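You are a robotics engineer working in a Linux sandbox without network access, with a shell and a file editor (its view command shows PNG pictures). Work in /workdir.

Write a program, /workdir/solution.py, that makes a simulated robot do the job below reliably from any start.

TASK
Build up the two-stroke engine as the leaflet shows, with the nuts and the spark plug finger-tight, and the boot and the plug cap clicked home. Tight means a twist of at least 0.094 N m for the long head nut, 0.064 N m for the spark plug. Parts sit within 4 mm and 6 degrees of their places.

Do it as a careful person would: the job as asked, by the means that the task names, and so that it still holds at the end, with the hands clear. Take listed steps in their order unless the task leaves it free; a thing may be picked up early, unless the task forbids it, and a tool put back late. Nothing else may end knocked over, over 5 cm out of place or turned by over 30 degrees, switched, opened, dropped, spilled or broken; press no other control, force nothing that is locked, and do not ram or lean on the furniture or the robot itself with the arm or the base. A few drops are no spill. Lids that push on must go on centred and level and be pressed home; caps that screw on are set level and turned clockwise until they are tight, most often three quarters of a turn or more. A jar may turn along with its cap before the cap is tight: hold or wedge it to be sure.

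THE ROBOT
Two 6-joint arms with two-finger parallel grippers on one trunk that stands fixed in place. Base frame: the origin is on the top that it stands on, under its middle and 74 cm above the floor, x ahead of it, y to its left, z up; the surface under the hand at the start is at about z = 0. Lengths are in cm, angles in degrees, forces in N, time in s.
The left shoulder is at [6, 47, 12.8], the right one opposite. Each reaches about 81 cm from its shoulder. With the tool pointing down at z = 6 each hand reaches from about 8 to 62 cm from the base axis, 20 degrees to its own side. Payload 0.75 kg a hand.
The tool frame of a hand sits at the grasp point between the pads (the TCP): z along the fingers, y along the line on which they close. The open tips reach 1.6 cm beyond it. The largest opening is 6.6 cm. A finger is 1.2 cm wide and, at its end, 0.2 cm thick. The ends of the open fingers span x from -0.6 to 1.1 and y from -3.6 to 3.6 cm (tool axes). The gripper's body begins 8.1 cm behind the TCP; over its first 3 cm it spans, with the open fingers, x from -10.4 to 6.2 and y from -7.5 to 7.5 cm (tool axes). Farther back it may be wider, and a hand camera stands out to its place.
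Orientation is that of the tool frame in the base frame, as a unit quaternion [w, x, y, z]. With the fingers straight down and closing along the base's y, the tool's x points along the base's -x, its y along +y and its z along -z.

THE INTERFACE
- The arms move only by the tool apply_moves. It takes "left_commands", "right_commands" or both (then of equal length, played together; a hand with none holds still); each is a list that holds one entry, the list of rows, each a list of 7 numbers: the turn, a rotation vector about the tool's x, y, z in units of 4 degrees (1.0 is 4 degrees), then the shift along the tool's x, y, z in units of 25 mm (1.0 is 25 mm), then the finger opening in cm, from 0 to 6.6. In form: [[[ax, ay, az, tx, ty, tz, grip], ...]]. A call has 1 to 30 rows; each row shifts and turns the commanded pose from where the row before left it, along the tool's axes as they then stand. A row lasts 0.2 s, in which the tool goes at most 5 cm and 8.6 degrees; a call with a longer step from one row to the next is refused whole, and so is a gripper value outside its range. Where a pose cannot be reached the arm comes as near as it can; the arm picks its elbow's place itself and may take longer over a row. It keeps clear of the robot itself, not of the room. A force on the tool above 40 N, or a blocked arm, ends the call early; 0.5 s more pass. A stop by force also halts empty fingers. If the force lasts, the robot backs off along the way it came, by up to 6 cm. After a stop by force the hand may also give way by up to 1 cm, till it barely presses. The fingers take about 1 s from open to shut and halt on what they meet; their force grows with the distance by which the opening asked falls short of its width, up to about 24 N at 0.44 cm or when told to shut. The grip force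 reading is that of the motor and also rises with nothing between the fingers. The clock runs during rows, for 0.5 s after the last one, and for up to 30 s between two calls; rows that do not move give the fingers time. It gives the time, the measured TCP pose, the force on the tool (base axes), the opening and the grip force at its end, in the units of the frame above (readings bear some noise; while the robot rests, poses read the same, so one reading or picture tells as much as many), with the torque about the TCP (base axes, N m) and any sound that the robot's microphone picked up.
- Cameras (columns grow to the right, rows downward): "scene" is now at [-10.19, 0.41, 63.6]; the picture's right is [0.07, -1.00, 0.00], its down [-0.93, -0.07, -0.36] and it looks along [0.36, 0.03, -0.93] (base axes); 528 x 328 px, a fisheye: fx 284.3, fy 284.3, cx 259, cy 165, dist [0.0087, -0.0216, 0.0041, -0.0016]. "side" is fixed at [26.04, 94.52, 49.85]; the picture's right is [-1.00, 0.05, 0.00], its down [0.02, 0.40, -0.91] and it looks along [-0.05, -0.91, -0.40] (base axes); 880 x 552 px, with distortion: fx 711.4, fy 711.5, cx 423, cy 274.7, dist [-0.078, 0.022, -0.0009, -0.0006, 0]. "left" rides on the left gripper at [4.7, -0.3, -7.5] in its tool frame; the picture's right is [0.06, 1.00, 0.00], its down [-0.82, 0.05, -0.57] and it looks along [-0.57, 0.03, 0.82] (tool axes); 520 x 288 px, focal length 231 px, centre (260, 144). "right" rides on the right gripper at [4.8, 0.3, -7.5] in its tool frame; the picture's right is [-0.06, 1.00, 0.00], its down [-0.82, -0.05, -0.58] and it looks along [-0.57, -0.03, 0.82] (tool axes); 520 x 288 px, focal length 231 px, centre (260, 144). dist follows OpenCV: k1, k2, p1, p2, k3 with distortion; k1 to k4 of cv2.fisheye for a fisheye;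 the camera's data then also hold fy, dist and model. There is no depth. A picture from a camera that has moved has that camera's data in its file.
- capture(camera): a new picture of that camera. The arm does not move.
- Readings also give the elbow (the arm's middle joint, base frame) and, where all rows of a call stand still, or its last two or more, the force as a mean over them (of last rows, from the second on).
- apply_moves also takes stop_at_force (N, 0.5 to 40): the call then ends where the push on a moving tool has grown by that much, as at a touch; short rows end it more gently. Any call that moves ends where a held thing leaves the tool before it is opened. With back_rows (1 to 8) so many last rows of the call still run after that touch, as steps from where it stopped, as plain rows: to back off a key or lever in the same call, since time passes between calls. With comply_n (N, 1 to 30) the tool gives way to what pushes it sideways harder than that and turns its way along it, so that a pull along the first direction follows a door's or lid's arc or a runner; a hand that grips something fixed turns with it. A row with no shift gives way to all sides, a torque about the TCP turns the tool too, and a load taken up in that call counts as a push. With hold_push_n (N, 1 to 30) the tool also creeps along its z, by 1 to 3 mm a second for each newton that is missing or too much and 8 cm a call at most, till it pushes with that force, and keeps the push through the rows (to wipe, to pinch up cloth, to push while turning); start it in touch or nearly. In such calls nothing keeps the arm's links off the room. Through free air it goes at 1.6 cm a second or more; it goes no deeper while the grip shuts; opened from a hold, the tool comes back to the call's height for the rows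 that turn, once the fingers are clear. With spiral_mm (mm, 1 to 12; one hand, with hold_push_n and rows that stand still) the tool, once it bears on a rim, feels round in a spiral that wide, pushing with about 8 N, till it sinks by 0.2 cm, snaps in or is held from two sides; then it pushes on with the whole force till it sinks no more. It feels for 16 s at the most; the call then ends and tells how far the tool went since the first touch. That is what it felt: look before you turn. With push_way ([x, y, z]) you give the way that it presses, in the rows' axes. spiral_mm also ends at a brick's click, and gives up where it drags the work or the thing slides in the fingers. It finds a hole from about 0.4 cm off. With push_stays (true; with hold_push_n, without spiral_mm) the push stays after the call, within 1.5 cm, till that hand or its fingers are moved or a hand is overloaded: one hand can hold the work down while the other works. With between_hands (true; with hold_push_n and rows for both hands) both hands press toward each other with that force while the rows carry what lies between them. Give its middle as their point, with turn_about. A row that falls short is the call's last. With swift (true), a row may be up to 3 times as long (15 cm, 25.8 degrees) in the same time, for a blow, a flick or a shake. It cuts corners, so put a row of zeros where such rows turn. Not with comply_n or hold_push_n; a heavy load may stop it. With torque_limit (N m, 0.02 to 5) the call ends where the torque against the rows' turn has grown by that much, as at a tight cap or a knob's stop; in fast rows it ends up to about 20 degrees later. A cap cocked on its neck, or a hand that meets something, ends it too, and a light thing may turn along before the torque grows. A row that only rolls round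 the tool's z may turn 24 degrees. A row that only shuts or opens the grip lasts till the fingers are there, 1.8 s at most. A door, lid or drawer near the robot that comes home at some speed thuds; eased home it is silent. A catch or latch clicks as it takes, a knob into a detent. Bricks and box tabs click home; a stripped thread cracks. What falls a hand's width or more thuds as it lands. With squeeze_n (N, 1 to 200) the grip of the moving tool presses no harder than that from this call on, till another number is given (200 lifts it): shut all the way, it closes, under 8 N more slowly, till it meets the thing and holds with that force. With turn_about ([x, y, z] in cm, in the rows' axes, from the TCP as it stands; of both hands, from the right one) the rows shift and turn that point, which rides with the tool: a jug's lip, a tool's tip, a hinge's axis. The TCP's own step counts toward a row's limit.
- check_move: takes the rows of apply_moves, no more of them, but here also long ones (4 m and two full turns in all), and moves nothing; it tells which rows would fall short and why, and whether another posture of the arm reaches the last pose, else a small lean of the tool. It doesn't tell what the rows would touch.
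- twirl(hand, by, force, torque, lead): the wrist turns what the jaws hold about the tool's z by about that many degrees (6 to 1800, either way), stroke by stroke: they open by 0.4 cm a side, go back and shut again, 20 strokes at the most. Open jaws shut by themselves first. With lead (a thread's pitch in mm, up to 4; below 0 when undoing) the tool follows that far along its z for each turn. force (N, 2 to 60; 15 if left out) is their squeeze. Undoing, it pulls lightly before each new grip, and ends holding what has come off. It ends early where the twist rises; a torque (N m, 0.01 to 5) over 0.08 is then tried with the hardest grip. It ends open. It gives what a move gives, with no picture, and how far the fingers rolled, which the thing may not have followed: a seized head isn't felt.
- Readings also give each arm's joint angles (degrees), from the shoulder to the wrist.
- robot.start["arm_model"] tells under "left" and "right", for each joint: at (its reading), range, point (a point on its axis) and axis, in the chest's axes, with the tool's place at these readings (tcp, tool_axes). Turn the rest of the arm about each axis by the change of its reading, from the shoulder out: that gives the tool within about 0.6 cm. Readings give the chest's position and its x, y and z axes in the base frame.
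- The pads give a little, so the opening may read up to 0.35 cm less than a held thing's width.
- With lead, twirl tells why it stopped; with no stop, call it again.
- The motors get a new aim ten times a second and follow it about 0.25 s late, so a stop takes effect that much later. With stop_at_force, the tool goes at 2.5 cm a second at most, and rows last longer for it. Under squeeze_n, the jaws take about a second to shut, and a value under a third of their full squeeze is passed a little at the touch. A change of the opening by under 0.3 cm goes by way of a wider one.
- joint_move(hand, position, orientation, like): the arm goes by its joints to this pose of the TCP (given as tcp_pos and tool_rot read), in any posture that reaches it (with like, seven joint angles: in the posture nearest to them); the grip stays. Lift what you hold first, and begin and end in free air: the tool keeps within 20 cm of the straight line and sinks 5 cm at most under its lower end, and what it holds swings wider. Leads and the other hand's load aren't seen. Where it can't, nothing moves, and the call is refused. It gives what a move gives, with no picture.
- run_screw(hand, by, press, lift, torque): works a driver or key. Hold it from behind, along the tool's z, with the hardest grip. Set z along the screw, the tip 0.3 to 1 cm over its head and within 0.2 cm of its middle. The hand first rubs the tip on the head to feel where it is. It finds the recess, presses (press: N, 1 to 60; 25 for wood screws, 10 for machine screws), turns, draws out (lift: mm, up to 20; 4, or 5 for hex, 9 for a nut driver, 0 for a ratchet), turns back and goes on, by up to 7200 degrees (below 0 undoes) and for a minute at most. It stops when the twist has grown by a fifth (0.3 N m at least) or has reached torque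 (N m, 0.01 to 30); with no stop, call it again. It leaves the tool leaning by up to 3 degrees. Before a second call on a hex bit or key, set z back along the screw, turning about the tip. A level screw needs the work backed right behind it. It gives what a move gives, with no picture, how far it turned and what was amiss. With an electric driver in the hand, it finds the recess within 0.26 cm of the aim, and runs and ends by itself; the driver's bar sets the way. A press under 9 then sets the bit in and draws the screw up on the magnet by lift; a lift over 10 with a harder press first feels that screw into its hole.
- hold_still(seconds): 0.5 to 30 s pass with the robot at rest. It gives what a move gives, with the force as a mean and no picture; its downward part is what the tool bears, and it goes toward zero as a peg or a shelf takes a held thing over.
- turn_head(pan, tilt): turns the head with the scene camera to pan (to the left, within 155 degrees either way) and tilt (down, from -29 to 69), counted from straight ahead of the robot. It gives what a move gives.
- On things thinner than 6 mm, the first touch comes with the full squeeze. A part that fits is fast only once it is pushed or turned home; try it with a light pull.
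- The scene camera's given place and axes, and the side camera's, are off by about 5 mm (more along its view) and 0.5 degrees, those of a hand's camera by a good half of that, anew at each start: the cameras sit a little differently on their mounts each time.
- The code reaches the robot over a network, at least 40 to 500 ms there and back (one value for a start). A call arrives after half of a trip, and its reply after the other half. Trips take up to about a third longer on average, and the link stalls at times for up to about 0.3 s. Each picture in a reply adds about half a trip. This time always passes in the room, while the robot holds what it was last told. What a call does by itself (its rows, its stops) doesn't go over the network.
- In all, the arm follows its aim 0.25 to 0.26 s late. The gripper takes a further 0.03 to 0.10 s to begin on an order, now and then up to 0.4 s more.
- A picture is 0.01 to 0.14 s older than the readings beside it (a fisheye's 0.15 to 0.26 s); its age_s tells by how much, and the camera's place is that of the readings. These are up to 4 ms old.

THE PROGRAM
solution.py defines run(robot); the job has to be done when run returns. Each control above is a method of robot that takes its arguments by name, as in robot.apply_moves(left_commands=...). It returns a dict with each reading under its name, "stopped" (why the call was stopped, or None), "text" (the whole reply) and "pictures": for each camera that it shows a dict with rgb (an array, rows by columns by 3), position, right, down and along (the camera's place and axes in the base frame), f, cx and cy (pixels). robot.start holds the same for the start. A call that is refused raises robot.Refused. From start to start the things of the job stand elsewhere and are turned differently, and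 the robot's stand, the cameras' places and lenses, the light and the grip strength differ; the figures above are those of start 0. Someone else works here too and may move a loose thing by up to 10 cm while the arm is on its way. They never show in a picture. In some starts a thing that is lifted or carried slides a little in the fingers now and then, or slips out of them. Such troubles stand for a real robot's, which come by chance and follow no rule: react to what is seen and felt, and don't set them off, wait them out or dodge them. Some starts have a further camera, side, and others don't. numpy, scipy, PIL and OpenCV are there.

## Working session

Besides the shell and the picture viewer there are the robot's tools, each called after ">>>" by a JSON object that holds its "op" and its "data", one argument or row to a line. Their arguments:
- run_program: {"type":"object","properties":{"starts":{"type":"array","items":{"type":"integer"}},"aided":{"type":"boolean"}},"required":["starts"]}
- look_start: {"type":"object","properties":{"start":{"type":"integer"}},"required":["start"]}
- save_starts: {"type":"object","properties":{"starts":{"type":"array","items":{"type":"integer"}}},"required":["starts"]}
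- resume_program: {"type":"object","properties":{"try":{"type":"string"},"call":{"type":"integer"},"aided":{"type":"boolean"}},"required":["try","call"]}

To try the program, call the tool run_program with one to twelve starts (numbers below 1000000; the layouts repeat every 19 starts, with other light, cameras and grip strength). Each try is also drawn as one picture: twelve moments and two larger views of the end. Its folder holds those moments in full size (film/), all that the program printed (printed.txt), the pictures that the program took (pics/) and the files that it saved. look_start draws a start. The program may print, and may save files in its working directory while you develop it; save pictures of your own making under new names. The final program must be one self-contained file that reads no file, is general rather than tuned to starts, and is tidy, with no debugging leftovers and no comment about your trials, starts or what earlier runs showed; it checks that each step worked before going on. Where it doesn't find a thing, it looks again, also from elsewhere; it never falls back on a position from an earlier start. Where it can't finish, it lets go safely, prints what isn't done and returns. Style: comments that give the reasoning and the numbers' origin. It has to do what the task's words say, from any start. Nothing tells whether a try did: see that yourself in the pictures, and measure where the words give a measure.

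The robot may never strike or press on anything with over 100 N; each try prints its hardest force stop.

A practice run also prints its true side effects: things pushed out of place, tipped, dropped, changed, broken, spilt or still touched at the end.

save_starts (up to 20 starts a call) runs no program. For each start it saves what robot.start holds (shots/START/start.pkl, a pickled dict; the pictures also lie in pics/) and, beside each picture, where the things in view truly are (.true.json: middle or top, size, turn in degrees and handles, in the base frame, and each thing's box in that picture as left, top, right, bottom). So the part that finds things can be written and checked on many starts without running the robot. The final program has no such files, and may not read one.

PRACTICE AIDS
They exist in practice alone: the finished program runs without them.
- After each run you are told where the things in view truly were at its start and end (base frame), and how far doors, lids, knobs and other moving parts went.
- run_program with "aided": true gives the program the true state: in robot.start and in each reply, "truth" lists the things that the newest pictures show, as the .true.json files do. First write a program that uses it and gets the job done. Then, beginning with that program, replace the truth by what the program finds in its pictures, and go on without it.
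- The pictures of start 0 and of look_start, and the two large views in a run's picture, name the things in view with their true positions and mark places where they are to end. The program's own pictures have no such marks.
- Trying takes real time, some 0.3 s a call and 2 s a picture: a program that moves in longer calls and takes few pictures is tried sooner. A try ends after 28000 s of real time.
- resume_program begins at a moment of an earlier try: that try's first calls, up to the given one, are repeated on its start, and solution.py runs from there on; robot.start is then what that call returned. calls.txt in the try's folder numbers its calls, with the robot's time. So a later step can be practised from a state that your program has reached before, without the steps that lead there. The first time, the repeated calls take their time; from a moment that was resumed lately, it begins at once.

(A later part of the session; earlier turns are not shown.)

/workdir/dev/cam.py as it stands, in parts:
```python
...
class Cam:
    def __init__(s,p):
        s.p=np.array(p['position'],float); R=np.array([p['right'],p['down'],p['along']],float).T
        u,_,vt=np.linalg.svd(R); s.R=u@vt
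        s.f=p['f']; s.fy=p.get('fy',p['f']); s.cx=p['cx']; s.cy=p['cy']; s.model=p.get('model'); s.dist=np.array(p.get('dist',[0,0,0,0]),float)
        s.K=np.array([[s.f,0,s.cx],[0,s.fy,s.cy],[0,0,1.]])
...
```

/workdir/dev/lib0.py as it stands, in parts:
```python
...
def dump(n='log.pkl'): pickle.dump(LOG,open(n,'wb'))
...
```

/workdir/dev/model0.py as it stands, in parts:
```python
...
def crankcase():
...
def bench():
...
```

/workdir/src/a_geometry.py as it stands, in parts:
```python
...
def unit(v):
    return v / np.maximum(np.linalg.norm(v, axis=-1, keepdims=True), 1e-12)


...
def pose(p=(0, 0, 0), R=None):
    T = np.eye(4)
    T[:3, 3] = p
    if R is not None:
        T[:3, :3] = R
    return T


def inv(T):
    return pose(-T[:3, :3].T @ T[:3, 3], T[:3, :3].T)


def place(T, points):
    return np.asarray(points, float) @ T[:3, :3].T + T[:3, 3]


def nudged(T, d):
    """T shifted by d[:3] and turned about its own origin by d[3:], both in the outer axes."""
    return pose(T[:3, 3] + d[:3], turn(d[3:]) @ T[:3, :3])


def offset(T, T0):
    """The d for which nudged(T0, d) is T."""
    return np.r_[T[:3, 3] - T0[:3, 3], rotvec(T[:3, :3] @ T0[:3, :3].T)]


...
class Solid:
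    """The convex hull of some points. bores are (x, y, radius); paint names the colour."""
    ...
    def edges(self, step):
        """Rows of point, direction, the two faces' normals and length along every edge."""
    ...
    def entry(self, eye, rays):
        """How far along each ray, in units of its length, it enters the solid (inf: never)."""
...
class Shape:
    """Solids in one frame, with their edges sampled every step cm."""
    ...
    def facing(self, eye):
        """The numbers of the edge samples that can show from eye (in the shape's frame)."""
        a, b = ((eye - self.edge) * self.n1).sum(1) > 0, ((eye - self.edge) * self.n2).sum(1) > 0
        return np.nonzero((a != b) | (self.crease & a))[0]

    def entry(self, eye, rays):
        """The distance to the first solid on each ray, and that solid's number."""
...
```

View /workdir/dev/v.png

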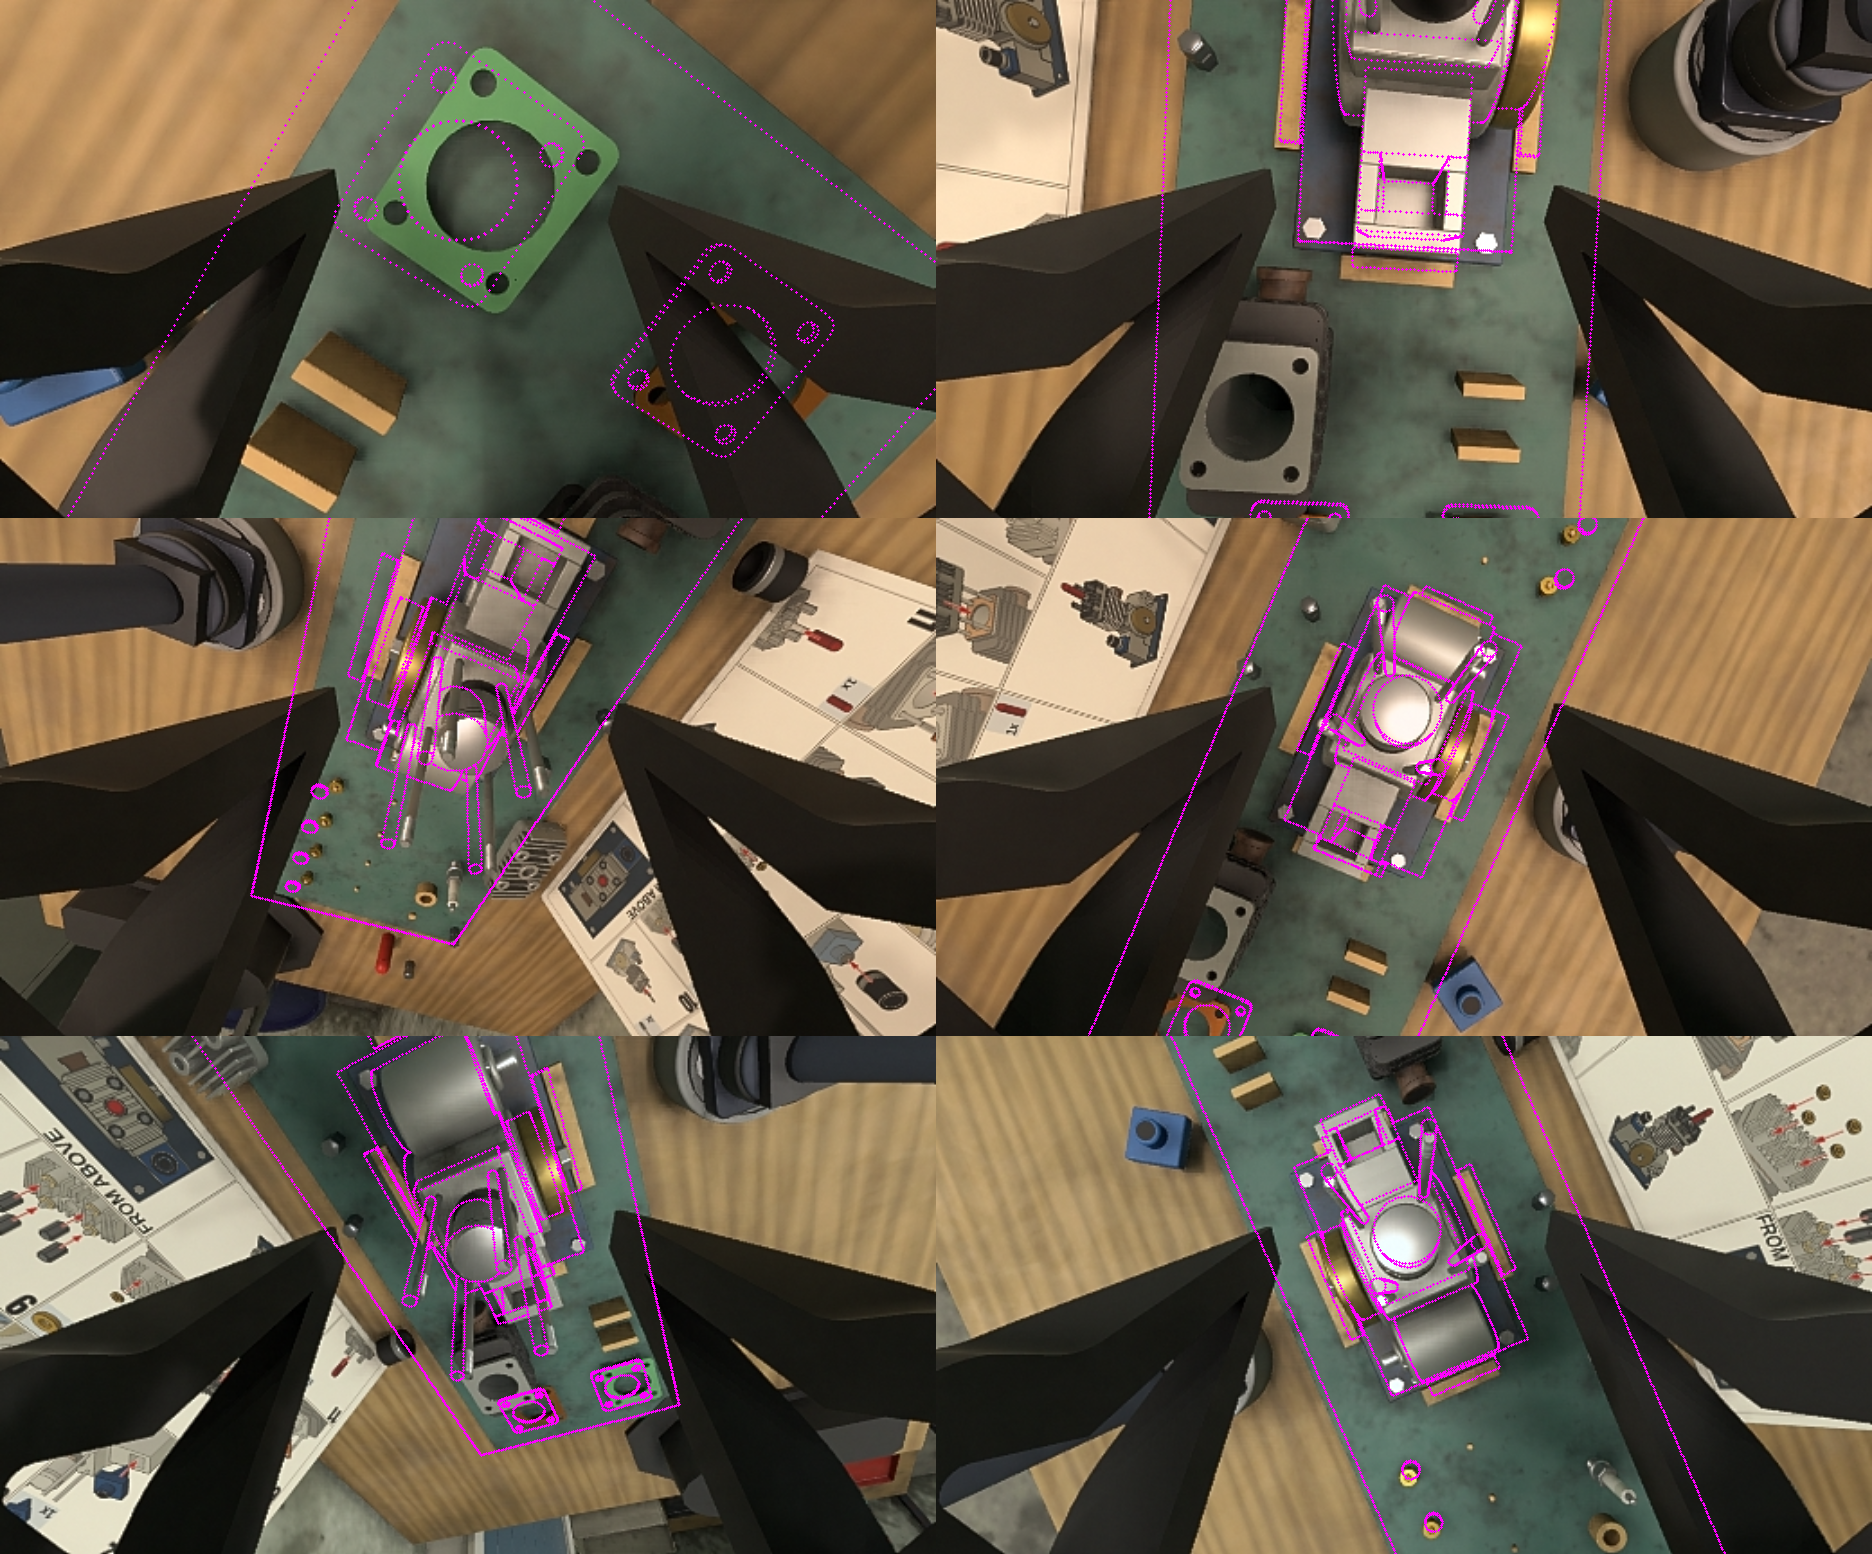

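```bash
cd /workdir; cat > src/b_vision.py <<'E'


# ======================================================================================
# Fitting shapes to pictures by their edges.
# ======================================================================================

def sample(image, uv):
    """Bilinear values of a float32 image at uv (any leading shape); 0 outside it."""
    flat = uv.reshape(-1, 2).astype(np.float32)
    rows = -(-len(flat) // 1024)
    grid = np.resize(flat, (rows, 1024, 2))
    values = cv2.remap(image, grid, None, cv2.INTER_LINEAR)
    return values.reshape(rows * 1024, -1)[:len(flat)].reshape(*uv.shape[:-1], -1)


class View:
    """One picture, with its lens, its camera's pose T and its edge maps."""

    def __init__(self, picture):
        self.rgb = picture["rgb"]
        self.size = np.array(self.rgb.shape[1::-1])
        self.f = np.array([picture["f"], picture.get("fy", picture["f"])])
        self.centre = np.array([picture["cx"], picture["cy"]]) - 0.5
        self.fisheye = picture["dist"] if picture.get("model") == "fisheye" else None
        u, _, vt = np.linalg.svd(np.array([picture["right"], picture["down"], picture["along"]]).T)
        self.T = pose(picture["position"], u @ vt)
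        # The root lifts the dark parts' edges; dividing by the mean takes out the exposure.
        self.tone = np.sqrt(self.rgb.astype(np.float32) + 6)
        self.tone *= 10 / self.tone.mean()
        smooth = cv2.GaussianBlur(self.tone, (0, 0), 0.6)
        self.gx, self.gy = (cv2.Scharr(smooth, -1, *d, scale=1 / 32) for d in ((1, 0), (0, 1)))
        # Each pixel's edge direction as a doubled angle, of length 1 at a strong edge. Summed
        # along a model's edges this rewards agreement and comes to nothing on mere clutter.
        xx, xy, yy = ((a * b).mean(2) for a, b in ((self.gx, self.gx), (self.gx, self.gy), (self.gy, self.gy)))
        self.grain = {0: np.dstack([xx - yy, 2 * xy]) / (xx + yy + 0.25 ** 2)[..., None]}

    def project(self, Q):
        """Pixels of points given in the camera's frame."""
        if self.fisheye is None:
            return Q[..., :2] / np.maximum(Q[..., 2:], 0.01) * self.f + self.centre
        r = np.maximum(np.linalg.norm(Q[..., :2], axis=-1, keepdims=True), 1e-9)
        a = np.arctan2(r, Q[..., 2:])
        return Q[..., :2] / r * a * np.polyval([*self.fisheye[::-1], 1], a * a) * self.f + self.centre

    def rays(self, uv):
        """Unit rays through pixels, in the camera's frame."""
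        n = (np.asarray(uv, float) - self.centre) / self.f
        if self.fisheye is not None:
            r = np.maximum(np.linalg.norm(n, axis=-1, keepdims=True), 1e-9)
            a = r
            for _ in range(5):
                a = r / np.polyval([*self.fisheye[::-1], 1], a * a)
            n = n / r * np.tan(np.minimum(a, 1.5))
        return unit(np.concatenate([n, np.ones_like(n[..., :1])], -1))

    def inside(self, uv, border=2):
        return ((uv > border) & (uv < self.size - 1 - border)).all(-1)

    def agreement(self, uv, normal, blur=0):
        """How well the picture's edges at uv lie across the given normals, from -1 to 1."""
        if blur not in self.grain:
            self.grain[blur] = cv2.GaussianBlur(self.grain[0], (0, 0), blur)
        e = sample(self.grain[blur], uv)
        return e[..., 0] * (normal[..., 0] ** 2 - normal[..., 1] ** 2) + e[..., 1] * 2 * normal[..., 0] * normal[..., 1]

    def nearest_edges(self, uv, normal, reach):
        """Along each normal, the offset in pixels to the likeliest edge within reach, and its weight."""
        t = np.arange(-np.ceil(reach * 2 + 1), np.ceil(reach * 2 + 1) + 1) / 2
        at = uv[:, None] + normal[:, None] * t[:, None]
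        gx, gy = sample(self.gx, at), sample(self.gy, at)
        nx, ny = normal[:, None, :1], normal[:, None, 1:]
        across = np.sqrt(((gx * nx + gy * ny) ** 2).mean(2))
        along = np.sqrt(((gy * nx - gx * ny) ** 2).mean(2))
        before, here, after = across[:, :-2], across[:, 1:-1], across[:, 2:]
        clean = np.maximum(here - 1.5 * along[:, 1:-1], 0)
        merit = (here > before) * (here >= after) * clean / (clean + 0.5) * np.exp(-(t[1:-1] / reach) ** 2)
        best = np.arange(len(uv)), merit.argmax(1)
        peak = 0.25 * (before - after)[best] / np.minimum((before + after - 2 * here)[best], -1e-6)
        weight = (merit[best] > 0) * clean[best] ** 2 / (clean[best] ** 2 + 0.2 ** 2)
        return t[1:-1][best[1]] + np.clip(peak, -0.5, 0.5), weight


class Outline:
    """The edges of a shape that show in a view, given its pose T and those of the things that
    may hide it (pairs of shape and pose), all in the camera's frame."""

    def __init__(self, view, shape, T, others=(), limit=1500):
        self.view = view
        eye = inv(T)[:3, 3]
        k = shape.facing(eye)
        Q = place(T, shape.edge[k])
        k = k[(Q[:, 2] > 1) & view.inside(view.project(Q))]
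        thinned = max(1, len(k) // (3 * limit))
        k = k[::thinned]
        # An edge counts as hidden by what lies over 0.6 mm in front of it.
        rays = shape.edge[k] - eye
        k = k[shape.entry(eye, rays)[0] > 1 - 0.06 / np.linalg.norm(rays, axis=1)]
        for other, To in others:
            back = inv(To)
            rays = place(T, shape.edge[k]) @ back[:3, :3].T
            k = k[other.entry(back[:3, 3], rays)[0] > 1 - 0.15 / np.linalg.norm(rays, axis=1)]
        stride = 1 + len(k) // limit
        self.index = k = k[::stride]
        self.points, self.tangent = shape.edge[k], shape.tangent[k]
        # Each sample's weight is the number of pixels of edge that it stands for.
        self.weight = self.seen(T)[3] * shape.length[k] * stride * thinned

    def seen(self, T):
        """Points in the camera's frame, pixels, normals and pixels per cm; T may be many poses."""
        Rt = np.swapaxes(T[..., :3, :3], -1, -2)
        Q = self.points @ Rt + T[..., None, :3, 3]
        uv = self.view.project(Q)
        d = (self.view.project(Q + 0.01 * self.tangent @ Rt) - uv) / 0.01
        return Q, uv, unit(d[..., ::-1] * (1, -1)), np.linalg.norm(d, axis=-1)

    def score(self, T, blur=0):
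        """The share of the outline that the picture bears out at the pose or poses T."""
        if not len(self.points):
            return np.zeros(T.shape[:-2])
        _, uv, normal, _ = self.seen(T)
        return self.view.agreement(uv, normal, blur) @ self.weight / (self.weight.sum() + 10)

    def misfit(self, T, reach):
        """Offsets to the picture's edges, their weights, and their change with a nudge of T."""
        if not len(self.points):
            return np.zeros(0), np.zeros(0), np.zeros((0, 6))
        Q, uv, normal, _ = self.seen(T)
        gap, weight = self.view.nearest_edges(uv, normal, reach)
        by_shift = np.stack([((self.view.project(Q + 1e-3 * a) - uv) * normal).sum(1) / 1e-3 for a in np.eye(3)], 1)
        by_turn = np.radians(np.cross(Q - T[:3, 3], by_shift))
        # Neighbouring pixels err together: 6 px of edge count as one measure, good to 0.5 px.
        return gap, weight * self.weight / (6 * 0.5 ** 2), np.hstack([by_shift, by_turn])


def refine(outlines, poses, x, information, reaches=(4, 3, 2, 1.5, 1.5), mean=None):
    """Robust least squares. poses(x) gives each outline's pose in its camera's frame; beforehand
    x is believed to be mean (zero) with the given information matrix. Returns x and its information."""
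    mean = np.zeros(len(x)) if mean is None else mean
    now = poses(x)
    moved = [poses(x + 1e-3 * e) for e in np.eye(len(x))]
    chains = [np.array([slight(m[i], T) for m in moved]).T / 1e-3 for i, T in enumerate(now)]
    for reach in reaches:
        found = [o.misfit(T, reach) for o, T in zip(outlines, poses(x))]
        gap, weight = (np.concatenate([f[i] for f in found]) for i in (0, 1))
        J = np.vstack([f[2] @ chain for f, chain in zip(found, chains)])
        step = np.zeros(len(x))
        for _ in range(4):
            w = weight / (1 + ((gap - J @ step) / (0.35 * reach)) ** 2) ** 2
            H = information + J.T @ (J * w[:, None])
            step = np.linalg.solve(H, J.T @ (w * gap) - information @ (x - mean))
        x = x + step
    return x, H


def slight(T, T0):
    """offset(T, T0) for poses that hardly differ."""
    D = T[:3, :3] @ T0[:3, :3].T
    return np.r_[T[:3, 3] - T0[:3, 3], np.degrees([D[2, 1], D[0, 2], D[1, 0]])]


def many_nudged(T, d):
    out = np.tile(T, (len(d), 1, 1))
    out[:, :3, :3] = Rotation.from_rotvec(d[:, 3:], degrees=True).as_matrix() @ T[:3, :3]
    out[:, :3, 3] += d[:, :3]
    return out


def search(score, covariance, count=1200, keep=4, blurs=(3, 2, 1.2, 0.7)):
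    """The best few of many random nudges, bred over rounds on ever sharper edge maps.
    score(nudges, blur) rates them; they are drawn from the given covariance."""
    rng = np.random.default_rng(0)
    root = np.linalg.cholesky(covariance + 1e-10 * np.eye(len(covariance)))
    z = 1.2 * rng.normal(size=(count, len(root)))
    z[0] = 0
    for i, blur in enumerate(blurs):
        merit = score(z @ root.T, blur)
        order = np.argsort(-merit * np.exp(-0.015 * (z * z).sum(1)))
        if i == len(blurs) - 1:
            return z[order[:keep]] @ root.T
        best = z[order[:count // 40]]
        z = np.vstack([best, np.repeat(best, 20, 0) + 0.45 * 0.55 ** i * rng.normal(size=(20 * len(best), len(root)))])
E
cat > dev/ba.py <<'E'
import sys,pickle,time,json
exec(open('src/a_geometry.py').read()); exec(open('src/b_vision.py').read()); exec(open('dev/model0.py').read())
np.set_printoptions(suppress=True,linewidth=200,precision=2)
def q2R(q): return Rotation.from_quat([q[1],q[2],q[3],q[0]]).as_matrix()
def draw(view,items,sc=1.8,crop=None,gam=.75):
    im=(255*(view.rgb[:,:,::-1]/255.)**gam).astype(np.uint8); x0=y0=0
    if crop: x0,y0,x1,y1=crop; im=im[y0:y1,x0:x1]
    im=cv2.resize(im,None,fx=sc,fy=sc,interpolation=cv2.INTER_CUBIC)
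    for j,(sh,T) in enumerate(items):
        o=Outline(view,sh,T,items[:j]+items[j+1:],limit=5000)
        for u,v in (o.seen(T)[1]-(x0,y0)+.5)*sc-.5:
            u,v=int(round(u)),int(round(v))
            if 0<=u and 0<=v: im[v:v+1+(sc<2.5)*0,u:u+2]=[(255,0,255),(0,255,255),(255,255,0),(0,0,255)][j%4]
    return im
def sheet(ims,cols,f='dev/v.png'):
    ims=list(ims)
    while len(ims)%cols: ims.append(ims[0]*0)
    cv2.imwrite(f,np.vstack([np.hstack(ims[i:i+cols]) for i in range(0,len(ims),cols)]))
E
cat > dev/t.py <<'E'
exec(open('dev/ba.py').read())
L=pickle.load(open('runs/004_start0/log.pkl','rb'))
sh=Shape(list(crankcase().values())+list(bench().values())); E=pose([19.5,1.5,0])
fing=Shape([Solid([(x,s*y,z) for x,y,z in[(-.6,3.3,1.7),(1.1,3.3,1.7),(-.6,3.7,1.7),(1.1,3.7,1.7),(-2,3.2,-8),(2,3.2,-8),(-2,9,-8),(2,9,-8),(1.5,6.5,-3)]],'black') for s in(-1,1)])
out={};ims=[]
for i in list(range(0,42))+[61,62]:
    l=L[i];v=View(l['pic']);h=l['hand'];t=time.time()
    tool=pose(l['read'][h+'_tcp_pos'],q2R(l['read'][h+'_tool_rot'])); M=inv(tool)@v.T
    cov=np.diag(np.array([.5,.5,.5,2.5,2.5,2.5])**2)
    rel=lambda d:[inv(nudged(tool,d)@M)@E]
    oth=[(fing,inv(M))]
    o=Outline(v,sh,rel(np.zeros(6))[0],oth,limit=400)
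    c=search(lambda D,b:o.score(np.linalg.inv(many_nudged(tool,D)@M)@E,b),cov,count=2400)
    res=[]
    for d in c[:2]:
        o=Outline(v,sh,rel(d)[0],oth)
        d,H=refine([o],rel,d,np.linalg.inv(cov),(5,4,3,3,2,2,1.5)); res.append((o.score(rel(d)[0]),d))
    s,d=max(res,key=lambda r:r[0]); out[i]=(s,d)
    print(i,h,l['tag'],round(float(s),2),d,round(time.time()-t,1))
    if i in(22,26,27,34,35,39): ims.append(draw(v,[(sh,rel(d)[0])]+oth))
sheet(ims,2); pickle.dump(out,open('dev/p0.pkl','wb'))
E
python3 dev/t.py
```

```text
0 left green -60 -25 14 0.6 [-0.76  0.33 -0.04 -7.42  2.47  2.76] 0.6
1 left copper -20 -25 15 0.58 [-0.47 -0.45 -0.51 -3.62  0.73  2.39] 0.9
2 left copper -90 0 14 0.58 [-0.49 -0.26 -0.08 -2.    0.1   2.23] 0.4
3 left copper 0 20 13 0.6 [-0.25  0.2  -0.69 -4.23 -1.58 -0.21] 0.6
4 left copper 60 0 14 0.57 [-0.06 -0.23 -0.24 -3.37  1.61  2.49] 0.5
5 left barrel -50 -30 19 0.57 [-0.4   0.01 -0.14 -2.25  2.04  1.81] 0.5
6 left barrel -90 15 18 0.48 [-0.24 -0.21  0.31 -1.71  1.02  1.99] 0.8
7 left barrel 0 10 17 0.55 [-0.31 -0.63 -0.19 -0.36  2.84  2.13] 0.5
8 left barrel -40 30 17 0.45 [-0.4   0.09 -0.24 -2.43  0.97  1.29] 0.5
9 left barrel 60 -15 18 0.58 [ 0.22 -0.33  0.13 -2.72  2.13  2.38] 0.5
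10 left barrel 180 -20 18 0.61 [-0.17  0.14 -0.68 -1.26  2.93  1.52] 0.4
11 left reed -90 -30 15 0.8 [-0.62 -0.   -0.2  -0.23  3.11  2.3 ] 0.3
12 left reed -90 25 14 0.59 [-0.4  -0.18 -0.28 -0.38  2.11  2.31] 0.7
13 left reed -140 20 14 0.8 [-0.52  0.08  0.03 -1.27  0.78  2.72] 0.2
14 left reed -60 10 14 0.59 [-0.56 -0.02  0.19  0.14  3.93  2.38] 0.7
15 left holder -90 0 15 0.6 [-0.99 -0.12 -0.2  -1.17  0.44  2.33] 0.4
16 left boot -90 -10 17 0.86 [-0.64  0.01 -0.1  -1.72 -6.33  1.62] 0.6
17 left boot -45 -15 17 0.68 [-0.42  0.14  1.31 -2.54 -2.41  1.41] 0.2
18 left pocket -90 0 17 0.54 [-0.52 -0.41 -0.04 -0.33  2.43  1.16] 0.5
19 left pocket -90 30 15 0.55 [-0.14 -0.24  0.4   0.12  1.74  1.91] 0.8
20 left pocket -50 20 15 0.48 [-0.52 -0.21  0.07  0.13  2.53  1.99] 0.6
21 left pocket -120 20 15 0.55 [-0.33 -0.32  0.39  0.05  0.99  2.  ] 0.6
22 left pocket 90 -35 19 0.64 [ 0.34 -0.58  0.21 -0.85  2.34  1.53] 0.5
23 left deck -90 40 20 0.49 [-0.15 -0.05  0.5  -1.19  1.91  1.97] 0.6
24 left deck -60 30 20 0.46 [-0.49 -0.21  0.03 -0.56  2.83  1.89] 0.8
25 left deck -120 30 20 0.54 [-0.25 -0.28  0.51 -1.34  1.16  1.03] 0.6
26 left deck -70 0 25 0.53 [-0.5  -0.11 -0.3  -1.01  2.34  0.15] 0.7
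27 left deck 110 -35 25 0.63 [ 0.05 -0.15 -0.17 -1.07  2.53  0.75] 0.6
28 left stud -90 45 15 0.47 [-0.12 -0.06  0.03 -1.53  2.28  1.57] 0.5
29 left stud -60 20 15 0.41 [-0.46 -0.31 -0.13 -0.81  2.92  1.14] 0.7
30 left stud 110 -35 16 0.61 [ 0.06 -0.07 -0.11 -1.33  2.5   0.98] 0.5
31 right deck 90 40 20 0.53 [ 0.27 -0.02 -0.25 -0.92 -0.7   0.27] 0.7
32 right deck 60 30 20 0.42 [ 0.14  0.09 -0.58  0.67 -0.54  0.12] 0.5
33 right deck 120 30 20 0.52 [ 0.27  0.24 -0.57 -0.7  -0.97  0.02] 0.5
34 right deck 70 0 25 0.55 [ 0.33  0.13 -0.44  0.08 -0.86 -0.81] 0.5
35 right deck -110 -35 25 0.64 [ 0.07  0.56 -0.13 -0.23 -0.86 -0.23] 0.6
36 right deck 30 0 25 0.51 [ 0.26  0.18 -0.31  0.03 -0.58 -0.82] 0.7
37 right stud 90 45 15 0.52 [ 0.17 -0.18 -0.65 -0.   -0.55 -0.3 ] 0.5
38 right stud 60 20 15 0.45 [ 0.24  0.12 -0.12 -0.03 -0.74 -0.5 ] 0.5
39 right gen 90 20 18 0.54 [ 0.3  -0.26 -0.34 -0.38 -0.66  0.34] 1.0
40 right gen 40 10 20 0.44 [ 0.1  -0.05  0.06 -0.78 -1.03  0.16] 0.8
41 right gen 140 10 20 0.5 [ 0.51  0.03 -0.59 -0.61 -0.23  0.09] 0.7
61 right far 45 -15 35 0.54 [ 0.3  -0.76 -0.99  1.18 -0.63 -0.7 ] 1.1
62 right far 90 -15 35 0.57 [ 0.42  0.16  0.29 -1.   -1.56 -0.03] 0.8
```

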